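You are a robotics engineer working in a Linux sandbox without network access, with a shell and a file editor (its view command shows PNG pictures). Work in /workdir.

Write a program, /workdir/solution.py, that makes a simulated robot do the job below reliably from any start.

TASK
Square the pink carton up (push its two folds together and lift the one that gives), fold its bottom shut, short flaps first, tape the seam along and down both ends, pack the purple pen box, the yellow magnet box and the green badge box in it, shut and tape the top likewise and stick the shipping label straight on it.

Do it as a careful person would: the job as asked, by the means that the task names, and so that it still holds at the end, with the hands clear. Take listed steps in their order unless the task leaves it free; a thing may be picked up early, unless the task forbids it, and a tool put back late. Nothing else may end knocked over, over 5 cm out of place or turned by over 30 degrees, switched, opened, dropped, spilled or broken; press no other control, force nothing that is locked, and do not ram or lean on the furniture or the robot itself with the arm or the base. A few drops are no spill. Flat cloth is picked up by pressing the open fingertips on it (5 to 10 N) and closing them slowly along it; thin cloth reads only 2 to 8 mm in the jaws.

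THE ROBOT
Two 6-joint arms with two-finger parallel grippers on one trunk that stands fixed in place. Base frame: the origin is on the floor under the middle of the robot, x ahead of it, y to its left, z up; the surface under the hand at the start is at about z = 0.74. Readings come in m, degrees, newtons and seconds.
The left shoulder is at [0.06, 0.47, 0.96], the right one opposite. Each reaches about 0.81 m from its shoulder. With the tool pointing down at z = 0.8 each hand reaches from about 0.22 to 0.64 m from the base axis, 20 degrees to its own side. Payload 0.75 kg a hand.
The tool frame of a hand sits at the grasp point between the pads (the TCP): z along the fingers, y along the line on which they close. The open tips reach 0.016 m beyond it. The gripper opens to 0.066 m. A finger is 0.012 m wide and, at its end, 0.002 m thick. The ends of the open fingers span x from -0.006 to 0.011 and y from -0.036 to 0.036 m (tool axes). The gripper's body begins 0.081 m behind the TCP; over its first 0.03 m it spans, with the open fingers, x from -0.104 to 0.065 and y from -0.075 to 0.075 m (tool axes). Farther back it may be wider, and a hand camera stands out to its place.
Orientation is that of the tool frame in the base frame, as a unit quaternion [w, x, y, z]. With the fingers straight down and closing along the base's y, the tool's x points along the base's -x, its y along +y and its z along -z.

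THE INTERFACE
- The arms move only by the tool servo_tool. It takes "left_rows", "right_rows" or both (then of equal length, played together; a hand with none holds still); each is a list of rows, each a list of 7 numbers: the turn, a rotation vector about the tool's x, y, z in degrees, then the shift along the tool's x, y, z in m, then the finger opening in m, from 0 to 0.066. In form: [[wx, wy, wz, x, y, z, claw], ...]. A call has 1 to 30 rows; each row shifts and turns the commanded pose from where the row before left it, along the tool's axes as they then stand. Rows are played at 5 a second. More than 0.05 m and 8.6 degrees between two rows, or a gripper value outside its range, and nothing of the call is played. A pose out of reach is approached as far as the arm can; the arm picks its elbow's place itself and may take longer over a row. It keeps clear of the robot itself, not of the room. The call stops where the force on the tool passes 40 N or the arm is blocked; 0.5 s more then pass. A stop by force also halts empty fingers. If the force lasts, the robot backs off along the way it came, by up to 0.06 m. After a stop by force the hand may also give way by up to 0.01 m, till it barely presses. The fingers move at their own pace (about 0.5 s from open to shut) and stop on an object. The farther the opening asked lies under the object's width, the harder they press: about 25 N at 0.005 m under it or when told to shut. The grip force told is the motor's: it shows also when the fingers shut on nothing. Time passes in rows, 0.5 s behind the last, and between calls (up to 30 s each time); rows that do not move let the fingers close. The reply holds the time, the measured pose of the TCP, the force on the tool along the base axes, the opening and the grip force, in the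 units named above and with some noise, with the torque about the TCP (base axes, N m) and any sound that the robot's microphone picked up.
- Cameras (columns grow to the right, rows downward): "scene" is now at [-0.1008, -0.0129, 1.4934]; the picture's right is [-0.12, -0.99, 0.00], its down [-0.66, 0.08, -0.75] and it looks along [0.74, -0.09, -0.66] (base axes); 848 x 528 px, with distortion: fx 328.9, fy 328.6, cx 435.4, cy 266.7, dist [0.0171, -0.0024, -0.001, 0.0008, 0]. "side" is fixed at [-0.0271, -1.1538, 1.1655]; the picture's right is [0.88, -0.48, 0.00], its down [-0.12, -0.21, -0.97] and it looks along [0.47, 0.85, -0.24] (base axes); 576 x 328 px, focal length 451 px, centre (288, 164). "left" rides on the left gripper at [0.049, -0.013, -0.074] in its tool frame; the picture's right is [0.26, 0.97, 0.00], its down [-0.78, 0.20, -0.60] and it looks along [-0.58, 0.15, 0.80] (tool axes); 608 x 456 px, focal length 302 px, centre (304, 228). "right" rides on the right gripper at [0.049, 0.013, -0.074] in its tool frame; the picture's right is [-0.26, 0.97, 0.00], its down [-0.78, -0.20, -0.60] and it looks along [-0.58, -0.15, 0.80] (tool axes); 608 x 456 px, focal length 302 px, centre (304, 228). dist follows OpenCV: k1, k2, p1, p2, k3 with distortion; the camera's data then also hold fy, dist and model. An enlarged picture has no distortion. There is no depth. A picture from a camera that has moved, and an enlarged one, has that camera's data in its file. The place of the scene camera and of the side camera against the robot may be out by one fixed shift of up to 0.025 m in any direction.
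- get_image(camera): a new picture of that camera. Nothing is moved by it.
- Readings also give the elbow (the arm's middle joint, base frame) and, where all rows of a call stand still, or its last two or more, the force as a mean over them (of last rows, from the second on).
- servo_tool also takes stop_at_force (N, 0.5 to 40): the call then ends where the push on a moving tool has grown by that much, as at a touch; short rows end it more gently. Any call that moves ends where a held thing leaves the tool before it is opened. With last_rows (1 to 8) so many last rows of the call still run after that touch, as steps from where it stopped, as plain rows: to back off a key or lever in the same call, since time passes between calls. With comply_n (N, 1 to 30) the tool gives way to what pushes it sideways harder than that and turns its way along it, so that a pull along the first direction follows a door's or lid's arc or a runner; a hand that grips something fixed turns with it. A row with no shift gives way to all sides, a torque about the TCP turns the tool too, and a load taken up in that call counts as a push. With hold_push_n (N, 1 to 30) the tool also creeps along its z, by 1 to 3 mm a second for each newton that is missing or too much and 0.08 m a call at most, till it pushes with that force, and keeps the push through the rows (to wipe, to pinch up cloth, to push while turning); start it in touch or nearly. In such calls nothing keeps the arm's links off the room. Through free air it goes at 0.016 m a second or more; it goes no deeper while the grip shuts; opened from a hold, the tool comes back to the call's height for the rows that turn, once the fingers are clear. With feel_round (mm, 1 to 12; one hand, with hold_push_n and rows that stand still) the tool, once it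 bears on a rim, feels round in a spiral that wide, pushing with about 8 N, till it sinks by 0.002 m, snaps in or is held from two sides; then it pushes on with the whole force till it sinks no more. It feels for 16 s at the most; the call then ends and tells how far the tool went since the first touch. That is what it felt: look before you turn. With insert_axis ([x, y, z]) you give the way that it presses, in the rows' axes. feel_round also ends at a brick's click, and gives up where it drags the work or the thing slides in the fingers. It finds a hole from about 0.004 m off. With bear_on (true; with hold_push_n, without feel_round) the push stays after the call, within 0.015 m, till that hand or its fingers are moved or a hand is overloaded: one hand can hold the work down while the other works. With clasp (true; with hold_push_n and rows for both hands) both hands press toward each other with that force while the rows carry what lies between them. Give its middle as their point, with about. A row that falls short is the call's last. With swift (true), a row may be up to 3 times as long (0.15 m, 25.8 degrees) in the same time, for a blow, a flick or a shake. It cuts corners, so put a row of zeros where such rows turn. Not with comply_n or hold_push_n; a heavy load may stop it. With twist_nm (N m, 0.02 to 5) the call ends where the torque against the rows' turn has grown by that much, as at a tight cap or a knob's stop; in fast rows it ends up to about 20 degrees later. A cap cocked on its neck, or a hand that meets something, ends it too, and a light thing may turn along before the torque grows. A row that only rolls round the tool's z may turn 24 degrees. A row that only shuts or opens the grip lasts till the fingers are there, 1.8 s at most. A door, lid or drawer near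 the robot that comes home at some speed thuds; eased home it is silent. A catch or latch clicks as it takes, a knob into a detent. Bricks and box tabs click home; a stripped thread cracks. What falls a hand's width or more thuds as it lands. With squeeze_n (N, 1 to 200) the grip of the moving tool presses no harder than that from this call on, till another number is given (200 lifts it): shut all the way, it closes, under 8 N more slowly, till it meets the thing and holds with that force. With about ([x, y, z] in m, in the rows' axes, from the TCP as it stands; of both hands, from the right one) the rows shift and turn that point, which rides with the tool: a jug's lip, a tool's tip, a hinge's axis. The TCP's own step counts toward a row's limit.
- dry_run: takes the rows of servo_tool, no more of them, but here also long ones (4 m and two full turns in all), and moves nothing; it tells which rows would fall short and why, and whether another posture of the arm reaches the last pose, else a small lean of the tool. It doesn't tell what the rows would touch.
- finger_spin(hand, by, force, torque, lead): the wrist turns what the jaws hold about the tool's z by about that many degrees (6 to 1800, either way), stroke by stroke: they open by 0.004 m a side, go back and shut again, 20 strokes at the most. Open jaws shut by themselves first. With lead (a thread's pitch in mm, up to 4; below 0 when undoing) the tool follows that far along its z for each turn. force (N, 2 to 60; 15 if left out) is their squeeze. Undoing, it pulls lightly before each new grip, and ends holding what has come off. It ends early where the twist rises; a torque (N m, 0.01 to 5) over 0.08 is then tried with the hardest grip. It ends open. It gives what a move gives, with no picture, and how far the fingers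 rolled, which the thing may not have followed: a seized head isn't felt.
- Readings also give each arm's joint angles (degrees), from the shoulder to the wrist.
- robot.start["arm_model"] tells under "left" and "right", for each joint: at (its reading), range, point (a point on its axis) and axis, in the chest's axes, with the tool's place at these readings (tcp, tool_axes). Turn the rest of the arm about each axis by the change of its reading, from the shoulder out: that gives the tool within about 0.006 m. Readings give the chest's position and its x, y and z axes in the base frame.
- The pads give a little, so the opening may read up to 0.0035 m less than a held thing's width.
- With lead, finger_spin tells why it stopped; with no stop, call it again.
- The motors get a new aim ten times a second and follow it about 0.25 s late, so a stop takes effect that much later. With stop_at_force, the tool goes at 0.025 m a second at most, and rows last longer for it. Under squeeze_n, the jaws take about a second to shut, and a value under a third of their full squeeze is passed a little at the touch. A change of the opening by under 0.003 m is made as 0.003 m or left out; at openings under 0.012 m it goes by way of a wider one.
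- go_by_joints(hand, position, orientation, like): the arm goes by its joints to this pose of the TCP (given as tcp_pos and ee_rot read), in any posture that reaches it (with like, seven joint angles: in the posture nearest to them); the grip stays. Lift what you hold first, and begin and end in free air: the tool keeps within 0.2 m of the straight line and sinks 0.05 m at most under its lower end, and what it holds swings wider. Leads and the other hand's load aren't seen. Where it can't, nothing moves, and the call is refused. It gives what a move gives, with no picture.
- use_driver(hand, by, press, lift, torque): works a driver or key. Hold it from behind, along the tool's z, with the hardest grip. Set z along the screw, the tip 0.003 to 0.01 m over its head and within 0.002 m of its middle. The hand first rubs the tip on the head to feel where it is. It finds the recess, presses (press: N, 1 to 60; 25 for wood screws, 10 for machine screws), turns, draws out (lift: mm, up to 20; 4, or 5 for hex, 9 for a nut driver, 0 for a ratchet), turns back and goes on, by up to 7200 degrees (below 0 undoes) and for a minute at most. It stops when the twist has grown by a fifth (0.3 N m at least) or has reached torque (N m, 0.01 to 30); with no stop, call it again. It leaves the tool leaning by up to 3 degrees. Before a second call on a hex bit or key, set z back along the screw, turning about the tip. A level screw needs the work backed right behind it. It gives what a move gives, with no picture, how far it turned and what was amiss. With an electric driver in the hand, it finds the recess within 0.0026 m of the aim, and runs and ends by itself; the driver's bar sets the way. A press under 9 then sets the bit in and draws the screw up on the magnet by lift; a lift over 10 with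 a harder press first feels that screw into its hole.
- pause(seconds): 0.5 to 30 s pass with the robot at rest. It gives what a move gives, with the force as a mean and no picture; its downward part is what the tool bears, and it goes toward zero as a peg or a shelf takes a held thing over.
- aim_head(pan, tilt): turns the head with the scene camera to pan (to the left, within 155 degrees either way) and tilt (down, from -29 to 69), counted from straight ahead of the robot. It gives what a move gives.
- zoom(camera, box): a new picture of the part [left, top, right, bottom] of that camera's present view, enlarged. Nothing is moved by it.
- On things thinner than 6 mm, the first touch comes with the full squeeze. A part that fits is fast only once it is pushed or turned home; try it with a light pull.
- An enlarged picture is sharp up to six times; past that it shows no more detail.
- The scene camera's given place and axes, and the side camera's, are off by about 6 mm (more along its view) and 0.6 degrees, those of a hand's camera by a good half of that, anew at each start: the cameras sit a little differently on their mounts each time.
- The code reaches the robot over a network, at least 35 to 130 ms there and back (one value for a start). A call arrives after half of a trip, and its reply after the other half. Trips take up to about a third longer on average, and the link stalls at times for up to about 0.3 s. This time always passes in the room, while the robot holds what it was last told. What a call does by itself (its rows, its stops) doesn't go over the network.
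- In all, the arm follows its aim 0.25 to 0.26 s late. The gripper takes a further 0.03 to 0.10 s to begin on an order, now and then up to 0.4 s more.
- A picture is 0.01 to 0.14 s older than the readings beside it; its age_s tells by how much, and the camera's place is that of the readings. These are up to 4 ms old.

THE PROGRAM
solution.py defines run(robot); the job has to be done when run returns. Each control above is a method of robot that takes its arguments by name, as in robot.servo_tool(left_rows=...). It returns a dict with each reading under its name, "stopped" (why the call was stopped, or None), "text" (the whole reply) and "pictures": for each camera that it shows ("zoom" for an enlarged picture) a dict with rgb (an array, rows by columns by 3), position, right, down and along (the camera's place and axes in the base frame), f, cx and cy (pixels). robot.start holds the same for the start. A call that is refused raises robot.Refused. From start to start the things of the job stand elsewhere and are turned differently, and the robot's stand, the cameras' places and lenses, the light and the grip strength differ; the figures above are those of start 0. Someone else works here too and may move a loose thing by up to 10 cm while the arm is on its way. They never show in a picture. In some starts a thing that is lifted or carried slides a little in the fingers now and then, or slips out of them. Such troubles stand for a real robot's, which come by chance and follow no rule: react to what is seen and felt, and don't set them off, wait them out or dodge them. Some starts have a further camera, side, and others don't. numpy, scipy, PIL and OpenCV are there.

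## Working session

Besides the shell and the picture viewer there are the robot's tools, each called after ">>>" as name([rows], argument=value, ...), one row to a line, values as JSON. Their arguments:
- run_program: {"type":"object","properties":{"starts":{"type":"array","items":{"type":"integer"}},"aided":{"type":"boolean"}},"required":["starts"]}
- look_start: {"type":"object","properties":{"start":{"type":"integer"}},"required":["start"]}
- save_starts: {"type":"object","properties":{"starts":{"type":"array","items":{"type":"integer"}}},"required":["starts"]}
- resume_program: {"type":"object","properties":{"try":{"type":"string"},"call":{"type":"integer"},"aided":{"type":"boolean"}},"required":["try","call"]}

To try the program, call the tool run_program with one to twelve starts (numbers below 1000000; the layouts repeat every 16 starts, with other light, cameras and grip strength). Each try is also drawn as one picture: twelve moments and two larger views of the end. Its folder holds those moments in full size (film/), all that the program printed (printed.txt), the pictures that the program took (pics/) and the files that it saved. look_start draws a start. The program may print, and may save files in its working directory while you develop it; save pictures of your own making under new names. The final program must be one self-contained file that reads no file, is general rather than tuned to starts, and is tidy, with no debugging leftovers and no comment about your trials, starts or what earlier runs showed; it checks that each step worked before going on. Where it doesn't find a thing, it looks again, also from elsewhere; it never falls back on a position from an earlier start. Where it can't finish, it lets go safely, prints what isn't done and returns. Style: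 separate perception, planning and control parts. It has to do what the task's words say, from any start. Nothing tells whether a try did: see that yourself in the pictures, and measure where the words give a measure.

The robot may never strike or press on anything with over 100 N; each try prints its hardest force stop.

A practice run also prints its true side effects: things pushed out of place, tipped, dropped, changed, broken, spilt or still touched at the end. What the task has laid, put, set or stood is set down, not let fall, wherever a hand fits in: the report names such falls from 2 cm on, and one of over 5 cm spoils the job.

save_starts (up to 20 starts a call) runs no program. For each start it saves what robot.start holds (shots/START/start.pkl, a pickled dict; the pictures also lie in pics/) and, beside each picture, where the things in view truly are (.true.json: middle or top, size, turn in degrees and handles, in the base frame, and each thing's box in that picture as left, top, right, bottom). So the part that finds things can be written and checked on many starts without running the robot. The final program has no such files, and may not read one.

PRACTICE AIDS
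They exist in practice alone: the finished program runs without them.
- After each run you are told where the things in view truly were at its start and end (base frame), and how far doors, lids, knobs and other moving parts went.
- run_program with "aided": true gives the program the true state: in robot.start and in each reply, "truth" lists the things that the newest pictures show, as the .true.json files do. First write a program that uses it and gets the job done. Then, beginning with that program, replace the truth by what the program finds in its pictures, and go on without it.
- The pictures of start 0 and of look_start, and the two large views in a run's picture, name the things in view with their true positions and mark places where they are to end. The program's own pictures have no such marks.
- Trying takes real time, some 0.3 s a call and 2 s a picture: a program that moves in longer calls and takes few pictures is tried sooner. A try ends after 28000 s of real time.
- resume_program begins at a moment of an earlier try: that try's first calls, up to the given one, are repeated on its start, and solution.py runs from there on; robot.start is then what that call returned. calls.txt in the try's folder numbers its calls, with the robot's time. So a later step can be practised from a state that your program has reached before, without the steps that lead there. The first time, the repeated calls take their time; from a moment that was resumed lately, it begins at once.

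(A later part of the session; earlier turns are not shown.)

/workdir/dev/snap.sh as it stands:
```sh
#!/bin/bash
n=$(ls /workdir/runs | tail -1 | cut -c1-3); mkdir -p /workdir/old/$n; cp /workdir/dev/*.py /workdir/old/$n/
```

```bash
cd /workdir; cat dev/job.py | head -c 29000
```

```text
from vision import *

# ------------------------------------------------------- control of the job

HOME = {hand: Way(np.array([0.33, 0.47 * s, 1.09]), leaning(X, 12), OPEN, np.zeros(3)) for hand, s in HANDS.items()}


def see(*tags): pass  # dev
def part(plans, first, last=None):
    return {hand: ways[first:last] for hand, ways in plans.items()}


class Hands(Arms):
    """The moves that every step uses."""

    def enter(self, **plans):
        """Bring hands through free air to the first of their ways, in the posture that suits them all."""
        ways = {hand: in_a_row(plan) for hand, plan in plans.items()}
        for hand, w in ways.items():
            posture, room = best_posture(hand, w)
            if room < 5: print('   room', hand, round(room))  # dev
            require(posture is not None, f'the {hand} arm does not reach its work')
            self.jump(hand, w[0].p, w[0].R, posture)
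        self.move(**{hand: w[0] for hand, w in ways.items()})
        self.settle(*ways)

    def home(self, *hands):
        for hand in hands:
            self[hand].contact, self[hand].load = Z * TIP, []
            self.jump(hand, HOME[hand].p, HOME[hand].R, [0, 0, 90, 0, 70, 0])

    def bear(self, *hands):
        """Shift the hands' ways along their push to where they meet the work, so that the push is as planned."""
        arms = [self[hand] for hand in hands]
        before = arms[0].way.p
        for _ in range(3):
            past = np.clip(np.mean([arm.miss @ unit(arm.way.push) for arm in arms]), -0.012, 0.012)
            print('   bear', hands, round(past * 1000))  # dev
            if abs(past) < 0.002:
                break
            self.move(**{arm.hand: Way(arm.way.p + unit(arm.way.push) * past) for arm in arms}, speed=0.05)
        return arms[0].way.p - before

    def withdraw(self, hand, wider=0.016):
        """From wherever it is: let go, draw back and up, and go home."""
        arm = self[hand]
        arm.contact, arm.load = Z * TIP, []
        for back in (0.04, 0.02, 0):
            try:
                arm.replan()
                if arm.p[2] < 1.05:
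                    self.fingers(hand, min(OPEN, arm.gap + wider))
                    self.move(**{hand: plan_retreat(hand, arm.q, back)}, speed=0.1)
                return self.home(hand)
            except Trouble as trouble:
                print(f'While the {hand} hand drew back: {trouble}')


class TapeGun:
    """Takes the tape gun in the right hand, runs it over the carton and lays it back."""

    POSTURE = [-11, 10, 105, -170, -60, -10]

    def __init__(self, hands, eyes):
        self.hands, self.eyes, self.arm = hands, eyes, hands['right']
        self.place = self.look(*Eyes.WHOLE)
        self.hold = self.track = self.level = self.firm = self.gap = None
        self.taken = False

    def look(self, *where):
        roller, self.axes = self.eyes.find('tape gun', find_lying_gun, *(where or (self.place.at(-0.13, 0.03), 0.15)))
        self.lying = Place(roller, heading(self.axes[:, 0]))
        return self.lying

    def is_in_place(self):
        """Where someone else has shifted the gun, that is its place from then on."""
        lying, on_plate = self.look(), self.axes[2, 2] > 0
        if on_plate and not self.taken and not lying.near(self.place, 0.03, 45) and lying.near(self.place, 0.15, 45):
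            self.place = self.place._replace(middle=lying.middle)
        self.taken = not (on_plate and lying.near(self.place, 0.03, 9))
        return not self.taken

    def fetch(self, carton):
        """Bring a gun that has fallen back toward its place; held lightly, it hangs and can be laid on its plate."""
        hands = self.hands
        down, carry, lay = plan = choose_gun_fetch(self.lying.middle, self.axes, self.place, carton)
        hands.fingers('right', OPEN)
        hands.enter(right=plan)
        hands.move(right=down[1])
        hands.settle('right')
        hands.move(right=down[2], speed=0.05)
        hands.fingers('right', SHUT, 12)
        see('gun fetched', 'right')  # dev
        require(self.arm.gap > 0.012, 'the fingers have missed the tape gun')
        hands.move(right=carry, speed=0.1)
        see('gun hangs', 'right')  # dev
        hands.fingers('right', SHUT)
        hands.move(right=lay, speed=0.08)
        see('gun laid', 'right')  # dev
        hands.withdraw('right', OPEN)

    @property
    def held(self):
        return self.hold is not None and 0.015 < self.arm.gap < 0.036

    def take(self, carton):
        require(self.is_in_place(), 'the tape gun is out of its place')
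        hands, lying = self.hands, self.lying
        down, up = plan_gun_lift(lying)
        hands.jump('right', down[0].p, down[0].R, self.POSTURE)
        require(self.look().near(lying, 0.008, 3), 'the tape gun has moved')
        hands.move(right=down[:2])
        hands.settle('right')
        hands.move(right=down[2], speed=0.05)
        hands.fingers('right', SHUT)
        see('gun gripped', 'right')  # dev
        self.hold, self.track, self.level, self.taken = FRESH_HOLD, carton, carton.middle[2], True
        require(self.held, 'the fingers have missed the tape gun')
        self.firm = float(np.clip((self.arm.reading['right_finger_force'] - 20) / 5, 0, 1))
        hands.move(right=up[:-1], speed=0.1, turn=25, rest=0)
        self.arm.contact, self.arm.load = self.hold.roller, [(self.hold.roller + self.hold.axes @ GUN_MASS, -Z * GUN_WEIGHT)]
        hands.move(right=up[-1:] + plan_gun_approach(carton, self.hold))
        self.gap = self.arm.gap

    def sight(self):
        """See how the gun sits in the fingers."""
        arm = self.arm
        view = self.eyes.view(arm.p - Z * 0.06, 0.16)
        self.hold = find_held_gun(view, self.track, self.hold, arm.p, arm.R, arm.way.push) or self.hold
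        require(self.hold.slid < 0.022, 'the tape gun has slid in the fingers')

    def roll(self, *stances, twist=0.0, **how):
        """Take the gun through stances along its track, the hand twisted round the handle; gives what was heard."""
        hold = self.hold.twisted(twist)
        self.hands.sounds, self.arm.contact = '', hold.roller
        self.hands.move(right=[plan_tape(self.track, hold, *stance) for stance in stances], **{'speed': 0.035, **how})
        see('gun rolled', self, stances[-1], twist)  # dev
        return self.hands.sounds

    def takes(self, *stances, **how):
        """Whether the tape is heard to unroll on the way."""
        heard = self.roll(*stances, **how)
        require('snap' not in heard, 'the tape has torn')
        return 'rip' in heard

    def shift_track(self, by):
        self.track = self.track._replace(middle=self.track.middle + by)

    @property
    def pried(self):
        """Degrees by which the gun has turned in a weak grip, prying the fingers apart."""
        return float(np.clip((self.arm.gap - self.gap - 0.0003) * GUN_PRY, 0, 25))

    def press_end(self, end, stance, tries):
        """Press the roller on the far (1) or the near (-1) end, each time harder and twisting the hand on; gives whether the tape takes."""
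        for k in range(tries):
            self.shift_track(-self.track.u * end * 0.004 * (k > 0))
            if self.takes(stance, twist=end * (self.pried + min(self.pried, 3)) * (k > 0), speed=0.03, rest=2):
                return True
        return False

    def dab_far_end(self, z, tries):
        """The roller sinks below z as it is pressed on, and the more so in a weak grip."""
        self.sight()
        self.roll((0.156, z, -32))
        self.hands.settle('right')
        return self.takes((0.142, z, -33)) or self.press_end(1, (0.136, z, -33, -4.8, 1.5), tries)

    def up_far_end(self):
        """Begin the strip low on the far end, press it on again higher up, and take it round the edge."""
        track, low = self.track._replace(middle=self.track.at(0 if self.level > UPRIGHT else 0.005)), -0.024 - 0.01 * self.firm
        self.track = track._replace(middle=track.at(0, -0.005))
        self.roll((0.162, low, -15), speed=0.08)
        dabs = int(self.dab_far_end(low, 2))
        for below, z in ((low, low + 0.022), (low + 0.022, low + 0.03)):
            if dabs < 2:
                self.roll((0.15, below, -30), (0.156, z, -20))
                dabs += self.dab_far_end(z, 2 if dabs else 3)
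        require(dabs, 'the tape does not take on the far end')
        self.track = track
        self.takes((0.142, -0.012, -30), (0.139, 0.01, -14), (0.134, 0.03, -5), speed=0.03)
        for _ in range(3):
            taken = self.land(0.102)
            if self.arm.miss[2] > -0.008:
                break
            self.shift_track(-self.track.u * 0.01)
        if not taken:
            self.land_again(0.102)

    def land(self, u, aside=0.0, force=6):
        """Lift the roller, aim it and set it on the seam; steered under load, the gun would swing in the fingers."""
        tilt = top_tilt(u)
        taken = self.takes((u + 0.008, 0.028, tilt - 6, -0.5, 0, aside))
        self.sight()
        return self.takes((u + 0.006, 0.028, tilt - 5, -0.5, 0, aside), (u, 0.014, tilt - 2, -0.5, 1, aside),
                          (u, 0.012, tilt, -0.5, force, aside), speed=0.03) or taken

    def land_again(self, u):
        self.shift_track(self.track.a * next((aside for aside in (0, -0.01, 0.01, 0) if self.land(u, aside, 8)), 0))

    def bear(self):
        self.shift_track(self.hands.bear('right'))
        require(self.track.middle[2] > self.level - 0.024, 'the roller is not on the top')

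    def along_top(self, *stops):
        for u in stops:
            self.bear()
            if not self.takes((u, 0.012, top_tilt(u), 0, 5 + self.firm)):
                self.land_again(u)

    def down_near_end(self):
        """Feel for the near edge, roll down the end and tip the blade onto the tape."""
        self.bear()
        for u in np.arange(-0.11, -0.2, -0.012).round(3).tolist():
            self.roll((u, 0.012, 45, 0, 5 + self.firm))
            if self.arm.miss[2] < -0.006:
                break
        else:
            raise Trouble('the roller does not find the near edge')
        self.shift_track(self.track.u * (u + 0.127))
        steep = 66 if self.level > UPRIGHT else 61
        self.roll((-0.137, -0.012, steep - 4), (-0.137, -0.032, steep))
        self.hands.move(left=Way(push=self.hands['left'].way.push - self.track.u * 2.5))
        require(self.press_end(-1, (-0.136, -0.032, steep + 1, 3.3, 1.4), 7), 'the tape does not take on the near end')
        self.roll((-0.136, -0.05, steep, 4, 1.6), twist=-self.pried, speed=0.03)
        require(any('snap' in self.roll((-0.136, -0.05, tilt, 3), twist=-self.pried, turn=12) for tilt in (48, 43, 38, 33, 28)),
                'the blade does not cut')

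    def put_back(self):
        """From anywhere on its track; the left hand leaves the carton once the gun is clear of it."""
        hands = self.hands
        down, up = plan_gun_lift(self.place._replace(middle=self.place.at(-GUN_CREEP)), self.hold.slid)
        if self.arm.load:
            clear, back = plan_gun_return(self.track, self.hold, self.arm.tip)
            hands.move(right=clear, speed=0.08)
            hands.withdraw('left')
            hands.move(right=back + up[-1:])
            hands.move(right=up[-2], speed=0.05)
            self.arm.contact, self.arm.load = Z * TIP, []
            hands.move(right=up[-3::-1], speed=0.1, turn=25, rest=0)
        hands.move(right=down[2]._replace(grip=SHUT, push=-Z * 2), speed=0.1, turn=25)
        see('gun laid', 'right')  # dev
        self.hold = None
        hands.fingers('right', 0.05)
        hands.move(right=down[1::-1], speed=0.1)
        hands.home('right')


class Job:
    """The steps of the job. Each looks at how things stand, acts, and looks again."""

    def __init__(self, robot):
        self.hands = Hands(robot)
        self.eyes = Eyes(self.hands)

    def steps(self):
        return [('look round', self.survey), ('make room', self.clear_table), ('square the carton up', self.stand_up),
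                ('shut and tape its bottom', self.seal), ('turn it over', self.turn_over),
                *((f'pack the {name} box', partial(self.pack, name)) for name in BOXES),
                ('shut and tape its top', self.seal), ('stick the label on', self.stick_label), ('put the tape gun back', self.tidy_gun)]

    def achieve(self, check, act, trouble, tries=4):
        """Act till the check finds that it has worked."""
        for _ in range(tries):
            if check():
                return
            try:
                act()
            except Trouble as setback:
                print(f'Setback: {setback}')
                see('setback')  # dev
                self.withdraw()
        require(check(), trouble)

    def withdraw(self):
        for hand in ('right', 'left'):
            self.hands.withdraw(hand)

    def hand_look(self, hand, plan):
        self.hands.enter(**{hand: plan})
        view = self.eyes.hand_view(hand)
        self.hands.home(hand)
        return view

    # ---- getting ready

    def survey(self):
        eyes = self.eyes
        self.hands.home(*HANDS)
        eyes.balance()
        self.achieve(lambda: eyes.correction.any(), self.calibrate, 'the fingertips are not to be seen', 2)
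        for hand in HANDS:
            self.achieve(lambda: self.hands[hand].offset[5], partial(self.calibrate_roll, hand), f'the {hand} camera does not see the carton', 3)
        eyes.decoys = find_decoys(eyes.view(*eyes.WHOLE))
        self.front = max(0.4, eyes.find("table's edge", find_table_edge) + 0.095)
        self.label = eyes.find('label', find_fed_label)
        self.gun = TapeGun(self.hands, eyes)
        print('   front', self.front, 'label', self.label, 'gun', self.gun.place)  # dev

    def calibrate(self):
        """Show the fingertips to the head's camera, and learn how the camera and the joints truly stand."""
        hands, sightings = self.hands, []
        for hand in HANDS:
            hands.fingers(hand, SHUT)
            for way in plan_showing(hand, self.eyes.overview['position']):
                hands.jump(hand, way.p, way.R, best_posture(hand, [way])[0])
                sightings += self.eyes.sighting(hand)
            hands.home(hand)
        found = calibration(sightings)
        require(found is not None, 'the sightings of the fingertips do not agree')
        self.eyes.correction, offsets = found
        for hand, offset in offsets.items():
            hands[hand].correct(np.r_[offset[:5], 0])
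        print('   calibration', len(sightings), self.eyes.correction, offsets)  # dev

    def calibrate_roll(self, hand):
        """The hand's camera sees the carton turned by as much as the last joint is off."""
        hands, eyes = self.hands, self.eyes
        _, tube, opening = eyes.find('carton', find_tube)
        misfit, seen, _ = match_tube(self.hand_look(hand, plan_overlook(hand, tube.middle, 0.19)), tube.middle, tube.yaw, opening, 1)
        print('   roll offset', hand, round(misfit, 3), np.round((seen.middle - tube.middle) * 1000), round(seen.yaw - tube.yaw, 1))  # dev
        require(misfit < 0.06 and seen.near(tube, 0.05, 10) and eyes.find('carton', find_tube)[1].near(tube, 0.006, 1.5), 'the cameras do not agree')
        hands[hand].correct(np.r_[np.zeros(5), HANDS[hand] * wrap(tube.yaw - seen.yaw)])

    def obstacles(self, name):
        feeder = Place(self.label.at(0.012), self.label.yaw, (0.145, 0.12))
        return [box for other, box in self.boxes.items() if other != name] + [feeder]

    def pick(self, name, pitch, others, then=()):
        """Take a box in the left hand; gives the box's frame, and the hand's pitch and roll on it."""
        hands = self.hands
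        box, pitch, roll = choose_box_grip(self.boxes[name], others, pitch)
        hands.enter(left=[plan_box_grip(box, pitch, roll, above, OPEN) for above in (0.09, 0, 0.09)] + list(then))
        hands.move(left=plan_box_grip(box, pitch, roll, 0.06))
        hands.settle('left')
        seen = self.eyes.find(f'{name} box', lambda view: find_box(view, name), box.middle, 0.16)
        print('   box', name, box, 'again', np.round((seen.middle - box.middle) * 1000), round(wrap(seen.yaw - box.yaw, 90)), pitch, roll)  # dev
        require(seen.near(box, 0.012, 10, 90), f'the {name} box has moved')
        hands.move(left=plan_box_grip(box, pitch, roll, -0.002), speed=0.07)
        hands.fingers('left', SHUT, 12)
        see('box gripped', 'left')  # dev
        require(hands['left'].gap > box.size[1] - 0.008, f'the fingers have missed the {name} box')
        return box, pitch, roll

    def set_down(self, spot, pitch, roll, height):
        """Lift the box in the left hand to a height, and put it on the table."""
        hands = self.hands
        hands.shift('left', Z * (spot.middle[2] + height - hands['left'].tip[2]))
        hands.move(left=[plan_box_grip(spot, pitch, roll, above) for above in (height, 0.012)], turn=60)
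        hands.move(left=plan_box_grip(spot, pitch, roll, -0.003), speed=0.04)
        hands.fingers('left', OPEN)
        hands.shift('left', Z * 0.09)
        hands.home('left')

    def clear_table(self):
        """Move the boxes out of the left hand's way."""
        def in_the_way():
            return [name for name, box in self.boxes.items() if outline(box)[:, 1].min() < 0.21]

        def is_clear():
            self.boxes = self.eyes.boxes(BOXES)
            return not in_the_way()

        def park():
            name = max(in_the_way(), key=lambda name: self.boxes[name].middle[1])
            box, pitch, roll = self.pick(name, 0, self.obstacles(name))
            self.set_down(plan_parking(box, self.obstacles(name)), pitch, roll, 0.055)

        self.achieve(is_clear, park, 'the boxes are in the way', 9)

    # ---- squaring up

    def drag(self, flat, goal):
        hands, plans = self.hands, {hand: plan_drag(flat, goal, hand) for hand in HANDS}
        hands.enter(**plans)
        hands.move(**part(plans, 1, 3))
        hands.move(**part(plans, 3, -2), speed=0.06, turn=15)
        hands.move(**part(plans, -2))
        hands.home(*HANDS)

    def pop(self, flat):
        """Push the two folds together, the right one upward, and rock the fingers till that fold gives."""
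        hands, u = self.hands, flat.u
        fold = flat.at(-(LENGTH + CARD) / 2, 0, 0.004)
        span = u * (LENGTH + WIDTH + CARD) + Z * 0.005

        def beside(off, above, left_push=(0, 0, 0), right_push=(0, 0, 0)):
            return {'left': plan_fold(flat, 'left', fold - u * off + Z * above, 10, left_push),
                    'right': plan_fold(flat, 'right', fold + span + u * off + Z * above, 10, right_push)}

        def press(tilt, force, more):
            hands.move(left=plan_fold(flat, 'left', fold, 23.6 + tilt + more, u * force - Z * 5),
                       right=plan_fold(flat, 'right', fold + rot(flat.a, -tilt) @ span, 17.4 - tilt + more, rot(flat.a, -tilt) @ u * -force),
                       speed=0.06, turn=15)
            see('pressed', flat, (tilt, force, more))  # dev
            return np.linalg.norm(hands['right'].tip - hands['left'].tip)

        hands.enter(left=[plan_fold(flat, 'left', fold - u * 0.02 + Z * z, lean) for z, lean in ((0.09, 20), (0, 10), (0, 47))],
                    right=[beside(0.02, z)['right'] for z in (0.09, 0)])
        hands.move(**beside(0.018, 0.015))
        hands.settle(*HANDS)
        hands.move(**beside(0.018, 0, -Z * 3, -Z), speed=0.05)
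        hands.move(**beside(0, 0, u * 6 - Z * 3, -u * 6), speed=0.04)
        shut = press(10, 6, -12)
        rocking = [(force, more * sign) for force, sign in ((9, 1), (10.5, -1), (12, 1)) for more in range(-9, 10, 3)]
        require(any(press(12, force, more) < shut - 0.011 for force, more in rocking), 'the fold does not give')

    def take_corner(self, flat, angle):
        """Put the hands to a tube that is partly open."""
        fold = flat.at(-(LENGTH + CARD) / 2, 0, 0.004)
        left, right = plan_fold(flat, 'left', fold, 38), plan_corner(flat, fold, angle, np.zeros(3))
        plans = {hand: [lifted(way, Z * above - flat.u * HANDS[hand] * 0.025) for above in (0.09, 0)]
                 for hand, way in (('left', left), ('right', right))}
        self.hands.enter(**plans)
        self.hands.move(**part(plans, 1), speed=0.08)
        self.hands.move(left=left, right=right, speed=0.04)

    def open_out(self, flat, first):
        """Lift the fold till the tube is square, and on beyond, so that it springs back no further than square."""
        hands, u = self.hands, flat.u
        fold, slide = flat.at(-(LENGTH + CARD) / 2, 0, 0.004), np.clip(flat.middle[1] + 0.17, 0, 0.08)
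        for angle in (angle for angle in (45, 60, 75, 92) if angle > first):
            share = min(1, (angle - first) / (80 - first))
            hands.move(left=plan_fold(flat, 'left', fold + u * slide * share, 38 + 9 * share, u * 5 - Z * 1.5),
                       right=plan_corner(flat, fold + u * slide * share, angle, -u * 3 - Z * angle / 30), speed=0.08, rest=0)
        fold = fold + u * ((hands['left'].tip - fold) @ u)
        hands.move(right=plan_corner(flat, fold, 94, -u * 2 - Z * 7), speed=0.06)
        see('square', 'left', 'right')  # dev
        hands.move(left=[lifted(hands['left'].way, by) for by in (-u * 0.04, -u * 0.12 + Z * 0.2)])
        hands.move(right=plan_corner(flat, fold, 106, -u - Z * 9), speed=0.05)
        hands.move(right=[plan_corner(flat, fold + u * 0.01, angle, -Z * 8) for angle in (120, 130, 138)], speed=0.06)
        see('overbent', 'right')  # dev
        hands.call('pause', seconds=4)
        hands.move(right=[lifted(plan_corner(flat, fold, angle, 0), (u + Z) * off)
                          for angle, off in ((130, 0.01), (115, 0.02), (100, 0.03), (85, 0.05))], speed=0.1)
        hands.home(*HANDS)

    def square(self):
        goal = Place(np.array([self.front, -0.11, TABLE]), -90)

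        def is_square():
            _, self.tube, self.opening = self.eyes.find('carton', find_tube)
            print('   tube', self.tube, self.opening)  # dev
            return self.opening > 72

        def push_and_lift():
            self.clear_table()
            flat = Place(np.r_[self.tube.at(-WIDTH / 2 * cosd(self.opening))[:2], TABLE], self.tube.yaw)
            if self.opening < 12 and not flat.near(goal, 0.018, 5):
                return self.drag(flat, goal)
            for hand in HANDS:
                self.hands[hand].contact = fold_contact(hand)
            if self.opening < 12:
                self.pop(flat)
            else:
                self.take_corner(flat, self.opening)
            self.open_out(flat, max(25, self.opening))

        self.achieve(is_square, push_and_lift, 'the carton does not stay square', 10)

    def stand_up(self):
        """Square the carton, and stand it on its top flaps."""
        hands, goal = self.hands, self.side_place(ON_FLAPS)
        self.carton, self.flaps = None, {'left': 0, 'right': 0, 'near': 0, 'far': 0}

        def stands():
            self.carton = self.carton and self.eyes.find('carton', lambda view: find_standing(view, goal, self.flaps))
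            return bool(self.carton)

        def swing():
            self.square()
            ways = plan_stand_up(self.tube, goal)
            hands.enter(left=ways)
            hands.move(left=ways[1])
            hands.settle('left')
            hands.move(left=ways[2], speed=0.08)
            hands.fingers('left', SHUT, 15)
            see('flap pinched', 'left')  # dev
            require(hands['left'].gap > 0.0015, 'the fingers have missed the flap')
            self.carton = goal
            hands.move(left=ways[3:8], speed=0.1, turn=30)
            hands.move(left=ways[8], speed=0.03)
            see('stood', 'left')  # dev
            hands.fingers('left', 0.04)
            hands.move(left=ways[9:], speed=0.1)
            hands.home('left')

        self.achieve(stands, swing, 'the carton does not stand')

    # ---- shutting and taping

    def look(self, **flaps):
        """Find the carton and its flaps, which are thought to stand at the given angles."""
        self.carton, self.flaps = self.eyes.carton(self.carton, {**self.flaps, **flaps})
        return self.carton

    def side_place(self, height):
        return Place(np.array([self.front + 0.01, -0.055, height]), -72)

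    def bring(self, goal, spread=False):
        """Draw the carton to goal by its long flaps and, if asked, bend them outward; by its walls where they lean in."""
        hands, spreading = self.hands, [spread]

        def carry():
            plans = {hand: plan_carry(self.carton, goal, hand, float(np.clip(-self.flaps[hand], -10, 35)), spreading[0]) for hand in HANDS}
            take, draw, bend, leave = ({hand: plans[hand][k] for hand in HANDS} for k in range(4))
            hands.enter(**plans)
            hands.move(**take, speed=0.08)
            hands.move(**{hand: Way(grip=SHUT) for hand in HANDS}, rest=5, options={'squeeze_n': 12})
            see('flaps pinched', 'left', 'right')  # dev
            require(all(hands[hand].gap > 0.0015 for hand in HANDS), 'the fingers have missed a flap')
            hands.move(**draw, speed=0.08, turn=25)
            self.carton = goal
            hands.move(**{hand: Way(grip=0.03) for hand in HANDS}, options={'squeeze_n': 200})
            if spreading[0]:
                hands.move(**bend, speed=0.06, rest=8)
                self.flaps.update(left=-15, right=-15)
                spreading[0] = False
            hands.move(**leave, speed=0.08)
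            hands.home(*HANDS)

        def slide():
            plans = plan_slide(self.carton, goal)
            hands.enter(**plans)
            hands.move(**part(plans, 1, 2))
            hands.move(**part(plans, 2, 3), speed=0.04)
            hands.bear(*HANDS)
            hands.move(**part(plans, 3, -2), speed=0.05, turn=20)
            self.carton = goal
            hands.move(**part(plans, -2), speed=0.1)
            hands.home(*HANDS)

        self.achieve(lambda: self.look().near(goal, 0.02, 7) and not spreading[0], lambda: slide() if self.long_flaps_in() else carry(),
                     'the carton cannot be drawn into place')

    def long_flaps_in(self):
        return max(self.flaps['left'], self.flaps['right']) > 25

    def shut_short_flaps(self):
        """Fold both well past shut and hold them there, so that they spring back no further than shut."""
        hands, empty = self.hands, self.carton.middle[2] > UPRIGHT
        self.bring(self.side_place(self.carton.middle[2]), empty or max(self.flaps['left'], self.flaps['right']) > -4)
        ways = {'left': plan_short_flap(self.carton, 'left', 148 if empty else 138), 'right': plan_short_flap(self.carton, 'right', 148)}
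        hands.enter(**{hand: [lifted(w[0], Z * 0.04)] + w for hand, w in ways.items()})
        hands.move(**ways, speed=0.06, turn=30)
        see('short flaps', 'left', 'right')  # dev
        hands.call('pause', seconds=25)
        hands.move(**{hand: [lifted(w[5], Z * 0.005), lifted(w[4], Z * 0.02), lifted(w[4], Z * 0.11)] for hand, w in ways.items()}, speed=0.08)
        hands.home(*HANDS)
        self.look(near=85, far=85)
        require(min(self.flaps['near'], self.flaps['far']) > 55, 'a short flap has stayed open')

    def shut_long_flaps(self):
        """One after the other; in the end the left hand holds both down."""
        hands, carton, empty = self.hands, self.carton, self.carton.middle[2] > UPRIGHT
        plans = {'left': plan_back_stop(carton) if empty else plan_wedge(carton), 'right': plan_first_flap(carton)}
        hands.enter(right=plans['right'], left=plans['left'] + ([] if empty else plan_climb(carton)) + plan_second_flap(carton) + plan_straddle(carton))
        hands.move(**part(plans, 1, 3), speed=0.06)
        if not empty:
            sunk = hands.bear('left')
            plans['left'] = [way._replace(p=way.p + sunk) for way in plans['left']]
        hands.move(**part(plans, 3), speed=0.06)
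        see('first flap', 'left', 'right')  # dev
        require(np.linalg.norm(hands['right'].miss) < 0.025, 'the right flap has jammed')
        require(self.look(right=90).near(carton, 0.03, 10), 'the carton has slid away from the hand')
        carton, held = self.carton, hands['right'].way
        hands.move(left=plans['left'][1] if empty else plan_climb(carton))
        hands.move(left=plan_second_flap(carton), right=[held._replace(push=held.push + carton.a * brace) for brace in (0, 1.5, 3.5, 2, 0)], speed=0.05)
        see('second flap', 'left', 'right')  # dev
        require(np.linalg.norm(hands['left'].miss) < 0.025, 'the left flap has jammed')
        hands.call('pause', seconds=5)
        straddle = plan_straddle(self.look(left=90))
        hands.move(left=straddle[:-2], speed=0.1)
        hands.settle('left')
        hands.move(left=straddle[-2:], speed=0.05)
        hands.move(right=[lifted(held, Z * 0.01), lifted(held, Z * 0.1
```

```bash
cd /workdir; tail -c 7400 dev/job.py
```

```text
nds.settle('left')
        hands.move(left=straddle[-2:], speed=0.05)
        hands.move(right=[lifted(held, Z * 0.01), lifted(held, Z * 0.1 - carton.a * 0.06)])
        hands.home('right')
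        see('straddle', 'left')  # dev
        self.look()
        require(min(self.flaps['left'], self.flaps['right']) > 65, 'a long flap has sprung open')

    def tape(self):
        hands, gun, carton = self.hands, self.gun, self.carton
        try:
            gun.take(carton)
            gun.up_far_end()
            gun.along_top(0.065, 0.03)
            beside = plan_side_hold(carton)
            hands.move(left=beside[:-1], speed=0.12)
            hands.move(left=beside[-1], speed=0.05)
            gun.along_top(-0.01, -0.05, -0.09)
            gun.down_near_end()
        finally:
            if gun.held:
                gun.put_back()

    def tidy_gun(self):
        self.achieve(self.gun.is_in_place, lambda: self.gun.fetch(self.look()), 'the tape gun cannot be brought to its place', 6)

    def seal(self):
        """Shut the flaps that point up, the short ones first, and tape the seam."""
        def is_sealed():
            carton = self.look()
            view = self.eyes.view(carton.middle, 0.18)
            share = seam_tape(view, carton)
            if share < 0.15:
                self.flaps.update({side: min(self.flaps[side], 50) for side in HANDS})
                self.look()
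            return (share > 0.95 and end_is_taped(view, carton, -1)
                    and end_is_taped(self.hand_look('right', plan_far_look(carton)), carton, 1))

        def shut_and_tape():
            self.tidy_gun()
            if not self.long_flaps_in():
                self.shut_short_flaps()
                see('mark', 'short')  # dev
            self.bring(Place(np.array([self.front, -0.105, self.carton.middle[2]]), -23))
            see('mark', 'work')  # dev
            self.shut_long_flaps()
            see('mark', 'long')  # dev
            self.tape()

        self.achieve(is_sealed, shut_and_tape, 'the seam is not taped', 7)

    # ---- packing and labelling

    def turn_over(self):
        hands, goal = self.hands, Place(np.array([self.front - 0.015, 0, UPRIGHT]), -20)

        def is_turned():
            carton = self.look()
            return seam_tape(self.eyes.view(carton.middle, 0.18), carton) < 0.4

        def clasp_and_turn():
            self.tidy_gun()
            self.clear_table()
            carton = self.look()
            plans = {hand: plan_turn_over(carton, goal, hand) for hand in HANDS}
            hands.enter(**plans)
            hands.move(**part(plans, 1, 2))
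            hands.settle(*HANDS)
            hands.move(**part(plans, 2, 3), speed=0.04)
            hands.bear(*HANDS)
            see('clasped', 'left', 'right')  # dev
            hands.move(**part(plans, 3, -3), speed=0.08, turn=30)
            hands.move(**part(plans, -3, -2), speed=0.03)
            see('turned', 'left', 'right')  # dev
            hands.move(**part(plans, -2), speed=0.1)
            hands.home(*HANDS)

        self.achieve(is_turned, clasp_and_turn, 'the carton cannot be turned over', 3)
        self.carton, self.flaps = goal, dict.fromkeys(self.flaps, 0)
        self.bring(goal._replace(middle=goal.middle + Y * 0.015), True)

    def pack(self, name):
        hands, eyes = self.hands, self.eyes

        def is_packed():
            finder = partial(find_packed, carton=self.look(), name=name)
            self.boxes[name] = (finder(eyes.view(*eyes.WHOLE)) or finder(self.hand_look('right', plan_overlook('right', self.carton.middle, 0.08)))
                                or eyes.find(f'{name} box', finder))
            return self.boxes[name] is True

        def put_in():
            carton, size = self.carton, self.boxes[name].size
            ways = [plan_packing(carton, name, size, above) for above in (0.21, 0.11, 0.07, 0.02)]
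            box, pitch, roll = self.pick(name, PACKING[name][2], self.obstacles(name) + [carton], ways)
            width = hands['left'].gap
            try:
                hands.move(left=[plan_box_grip(box, pitch, roll, 0.21)] + ways[:2], turn=50)
                hands.settle('left')
                hands.move(left=ways[2:] + [plan_packing(carton, name, size, -0.002, 1.5)], speed=0.06)
                see('box in', 'left')  # dev
                require(hands['left'].miss[2] < 0.012, f'the {name} box does not go down')
            except Trouble:
                if hands['left'].gap > width - 0.008:
                    self.set_down(box, pitch, roll, 0.21)
                raise
            hands.fingers('left', min(OPEN, width + 0.014))
            hands.move(left=ways[::-1], speed=0.1)
            hands.home('left')

        self.achieve(is_packed, put_in, f'the {name} box is not in the carton', 6)
        del self.boxes[name]

    def stick_label(self):
        hands = self.hands

        def is_stuck():
            top = self.look().middle[2] + LID
            view = self.eyes.view(self.carton.middle, 0.18)
            self.stuck = find_label(view, view.masks['pink'], top)
            print('   label on carton', self.stuck, self.carton)  # dev
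            return self.stuck is not None

        def press(spot, *us):
            for u in us:
                hands.move(right=[plan_smoothing(spot, u, *step) for step in ((0.018,), (0, 6), (0, 6))], speed=0.06)
                if u != 0:
                    hands.move(right=plan_smoothing(spot, u, 0.018), rest=0)

        def peel_and_lay():
            label = self.eyes.find('label', find_fed_label, self.label.at(0.012), 0.13)
            (take, peel, lay), spot = plan_labelling(label, self.carton), label_spot(self.carton)
            hands.enter(left=take + peel + lay)
            hands.move(left=take[1])
            hands.settle('left')
            hands.move(left=take[2], speed=0.04)
            hands.fingers('left', SHUT)
            see('label pinched', 'left')  # dev
            hands.move(left=peel, speed=0.05)
            hands.move(left=lay[:2])
            left_behind = find_fed_label(self.eyes.view(label.at(0.012), 0.13))
            require(not (left_behind and left_behind.near(label, 0.015, 10)), 'the label has stayed on its feeder')
            hands.settle('left')
            see('label over', 'left')  # dev
            hands.move(left=lay[2:5], speed=0.03)
            hands.enter(right=[plan_smoothing(spot, 0.04, 0.08), plan_smoothing(spot, -0.04, 0)])
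            press(spot, 0.04, 0)
            hands.move(left=lay[5], rest=3)
            hands.move(left=lay[6], speed=0.04)
            hands.move(left=lay[7])
            hands.home('left')
            hands.move(right=plan_smoothing(spot, 0, 0.018), rest=0)
            press(spot, -0.04)
            hands.move(right=plan_smoothing(spot, -0.04, 0.1))
            hands.home('right')

        self.achieve(is_stuck, peel_and_lay, 'the label is not on the carton', 3)
        require(abs(wrap(self.stuck.yaw - self.carton.yaw, 180)) < 6, 'the label is askew')


def run(robot):
    job = Job(robot)
    steps = job.steps()
    for k, (_, step) in enumerate(steps):
        try:
            step()
        except Trouble as trouble:
            job.withdraw()
            print(f'Stopped: {trouble}. Not done: ' + '; '.join(name for name, _ in steps[k:]) + '.')
            return
    print('The carton is packed, taped and labelled.')
```

```bash
cd /workdir; cat dev/log.sh dev/go.sh tmp/far.sh; ls runs | tail -8; grep -n "call 5[01][0-9]\|^ *5[01][0-9] " runs/127_start54/log.txt | head -5; wc runs/127_start54/log.txt
```

```text
#!/bin/bash
# usage: log.sh RUN_startS [from-regex] [to-regex] ; GV=exclude regex
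f=/workdir/runs/${1:-$(ls -t /workdir/runs | head -1)}/log.txt
if [ -n "$2" ]; then sed -n "/$2/,/${3:-zzzz}/p" $f; else cat $f; fi | grep -v "${GV:-room}" | sed "s/NOTE \['heard: //; s/'\]//" | cut -c1-${W:-140}
#!/bin/bash
# usage: go.sh "stage stage from..to" [RUN_startS/mark] [gun|peek]   -> writes solution.py
cd /workdir; dev/snap.sh
S=None; [ -n "$2" ] && S="'/workdir/runs/$2.pkl'"
cat > solution.py <<F
import sys; sys.path.insert(0,'/workdir/dev')
from run import go
def run(robot): go(robot,'$1',$S,'$3')
F
#!/bin/bash
# far-end and near-end presses of runs
for r in "$@"; do echo "== $r"; grep -v "bear\|room" /workdir/runs/$r/log.txt | awk '/NOTE/{n=n" <"$2$3$4">"; next} /roll \(0.136|roll \(0.102|roll \(-0.136,-0.032|roll \(0.142/{sub(/F \[[^\]]*\]/,""); sub(/call [0-9]+/,""); gsub(/ +/," "); print $0 n} /held|Setback|tape [0-9a-f]{20}$/{print} {n=""}' | cut -c1-175; done
125_start63
125_start64
126_start54
126_start60
126_start64
127_start42
127_start51
127_start54
252:   roll (-0.01,0.012,32.143,0.0,5.18) tw0 miss [ 6 -4 -2] track [5 0 1] F [2 2 2] gap 21.8 21N call 501 true [10  2 10] tilt 34 roll -1 mv [-10  -3]
255:   roll (-0.05,0.012,37.667,0.0,5.18) tw0 miss [ 5 -3 -2] track [5 0 1] F [1 2 1] gap 21.8 21N call 503 true [-31   3  10] tilt 40 roll -1 mv [-10  -3]
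258:   roll (-0.09,0.012,43.0,0.0,5.18) tw0 miss [ 4 -4 -4] track [5 0 1] F [1 0 2] gap 22.1 21N call 505 true [-70   5  10] tilt 46 roll -1 mv [-10  -3]
262:   roll (-0.11,0.012,45.0,0.0,5.18) tw0 miss [ 6 -5 -7] track [ 5  0 -3] F [ 2 -2  1] gap 22.7 22N call 508 true [-80   3  10] tilt 51 roll -1 mv [-10  -3]
263:   roll (-0.137,-0.032,61.0) tw0 miss [ 4  7 14] track [22  0 -3] F [ 0 -2  3] gap 22.9 21N call 510 true [-86   9  10] tilt 75 roll -0 mv [-10  -3]
  377  5871 29736 runs/127_start54/log.txt
```

```bash
cd /workdir; sed -n 236,300p runs/127_start54/log.txt | cut -c1-170
```

```text
   roll (0.136,0.004,-33.0,-4.8,1.5) tw11 miss [-10   6  -9] track [-3 -5  0] F [ 2 -1 -5] gap 28.6 21N call 484 true [136   6 -33] tilt -26 roll 0 mv [-10  -3]
   roll (0.134,0.03,-5.0) tw0 miss [ 0 -1 -9] track [5 0 0] F [ 5  3 -6] gap 21.8 21N call 486 true [150  23  -2] tilt -3 roll -7 mv [-10  -3]
   roll (0.11,0.028,9.606,-0.5,0.0,0.0) tw0 miss [ 5 -2 -6] track [5 0 0] F [ 5  3 -4] gap 21.6 21N call 488 true [133  22   2] tilt 12 roll -7 mv [-10  -3]
   held [ 2.  8. 26.] 0.37
   NOTE rip
   roll (0.102,0.012,15.606,-0.5,6.0,0.0) tw0 miss [4 1 4] track [5 0 0] F [3 3 6] gap 21.6 21N call 491 true [116  13  11] tilt 17 roll -3 mv [-10  -3]
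   bear ('right',) -4
   bear ('right',) 0
   NOTE rip
   roll (0.065,0.012,21.212,0.0,5.18) tw0 miss [ 7 -4 -3] track [5 0 4] F [2 4 3] gap 21.6 21N call 494 true [85  3 10] tilt 23 roll -1 mv [-10  -3]
   bear ('right',) 3
   bear ('right',) -1
   NOTE rip
   roll (0.03,0.012,26.429,0.0,5.18) tw0 miss [ 7 -4 -1] track [5 0 1] F [2 3 3] gap 21.8 21N call 497 true [50  3 10] tilt 29 roll -1 mv [-10  -3]
   bear ('right',) 1
   NOTE rip
   roll (-0.01,0.012,32.143,0.0,5.18) tw0 miss [ 6 -4 -2] track [5 0 1] F [2 2 2] gap 21.8 21N call 501 true [10  2 10] tilt 34 roll -1 mv [-10  -3]
   bear ('right',) 2
   NOTE rip
   roll (-0.05,0.012,37.667,0.0,5.18) tw0 miss [ 5 -3 -2] track [5 0 1] F [1 2 1] gap 21.8 21N call 503 true [-31   3  10] tilt 40 roll -1 mv [-10  -3]
   bear ('right',) 2
   NOTE rip
   roll (-0.09,0.012,43.0,0.0,5.18) tw0 miss [ 4 -4 -4] track [5 0 1] F [1 0 2] gap 22.1 21N call 505 true [-70   5  10] tilt 46 roll -1 mv [-10  -3]
   bear ('right',) 4
   bear ('right',) 2
   NOTE rip
   roll (-0.11,0.012,45.0,0.0,5.18) tw0 miss [ 6 -5 -7] track [ 5  0 -3] F [ 2 -2  1] gap 22.7 22N call 508 true [-80   3  10] tilt 51 roll -1 mv [-10  -3]
   roll (-0.137,-0.032,61.0) tw0 miss [ 4  7 14] track [22  0 -3] F [ 0 -2  3] gap 22.9 21N call 510 true [-86   9  10] tilt 75 roll -0 mv [-10  -3]
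   NOTE rip
   roll (-0.136,-0.032,62.0,3.3,1.4) tw-0 miss [14  1  8] track [22  0 -3] F [ 1 -2  2] gap 23.1 21N call 513 true [-72   3  11] tilt 77 roll -0 mv [-10  -3]
   roll (-0.136,-0.05,61.0,4.0,1.6) tw-3 miss [19  1 12] track [22  0 -3] F [ 0 -1  2] gap 23.1 21N call 515 true [-62   4   9] tilt 81 roll 0 mv [-10  -3]
   NOTE rip
   roll (-0.136,-0.05,48.0,3.0) tw-3 miss [22  2 14] track [22  0 -3] F [-3  2 -1] gap 23.3 21N call 517 true [-46   3   9] tilt 70 roll -0 mv [-10  -3]
   roll (-0.136,-0.05,43.0,3.0) tw-4 miss [22  4 16] track [22  0 -3] F [-1  3  1] gap 23.3 21N call 519 true [-39   7  10] tilt 67 roll -0 mv [-10  -3]
   NOTE rip
   roll (-0.136,-0.05,38.0,3.0) tw-4 miss [23  7 19] track [22  0 -3] F [-1  3  3] gap 23.3 21N call 521 true [-33   8  11] tilt 63 roll -1 mv [-10  -3]
   roll (-0.136,-0.05,33.0,3.0) tw-4 miss [26  6 22] track [22  0 -3] F [-2  3  3] gap 23.7 21N call 523 true [-26   6   9] tilt 58 roll -1 mv [-10  -3]
   NOTE rip
   roll (-0.136,-0.05,28.0,3.0) tw-5 miss [27  8 21] track [22  0 -3] F [-1  2  3] gap 23.9 21N call 525 true [-16   7  10] tilt 56 roll -1 mv [-10  -3]
   NOTE snap
   gun laid      R [ 433 -542  745] miss [-2  1 -5] F [1 1 2] gap 20.4 call 534
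Setback: the blade does not cut
     true setback call 538 [395 -95 792] hd 162 e [ 0.01  0.   -1.  ] th 90 ft:90 lt:97
   call 541   carton [0.022] [403. -95.] [-18.  90.  97.  91.  85.  86.]
     true  [368 -91 792] hd 180 e [ 0.  0. -1.] th 90 ft:90
   tape 055aaaaaaaaaaaaaaaaaaaaaaaaaaaaaaaaaaaaaaaaaaaaaaaaaaaaa
   gun misfit [0.17] [ 0.648 -0.549  0.769] [0. 0. 1.]
   call 544   carton [0.022] [403. -95.] [-18.  90.  98.  92.  85.  86.]
     true  [368 -91 792] hd 180 e [ 0.  0. -1.] th 90 ft:90
MARK work3 call 544 t 869
   bear ('left',) -11
   bear ('left',) 0
   first flap    L [317 -44 857] miss [-8 -4  1] F [-1  1  7] gap 13.7 call 551
   first flap    R [ 375 -122  853] miss [ 0 -6  5] F [-10 -11  23] gap 39.3 call 551
   call 552   carton [0.04] [406. -93.] [-18.  90.  96.  90.  85.  86.]
     true  [396 -92 792] hd 163 e [ 0. -0. -1.] th 88 bb:90 bt:90 fb:90 ft:90 lb:90 lt:97 rb:90 rt:90
   second flap   L [412 -65 858] miss [ 2 -2  9] F [-1  0 15] gap 39.7 call 554
   second flap   R [ 376 -118  852] miss [ 2 -1  4] F [-6 -6 22] gap 39.9 call 554
   call 556   carton [0.021] [408. -87.] [-16.  90.  92.  90.  85.  86.]
     true  [399 -87 792] hd 163 e [ 0. -0. -1.] th 88 bb:90 bt:90 fb:90 ft:90 lb:90 lt:97 rb:90 rt:90
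   straddle      L [339 -67 856] miss [ 2 -2  5] F [ 0  1 15] gap 65.7 call 561
   call 562   carton [0.056] [409. -88.] [-17.  90.  94.  91.  85.  87.]
     true  [399 -87 792] hd 163 e [ 0. -0. -1.] th 88 bb:90 bt:90 fb:90 ft:90 lb:90 lt:97 rb:90 rt:90
MARK long3 call 562 t 916
   gun misfit [0.16] [ 0.648 -0.549  0.769] [0. 0. 1.]
```

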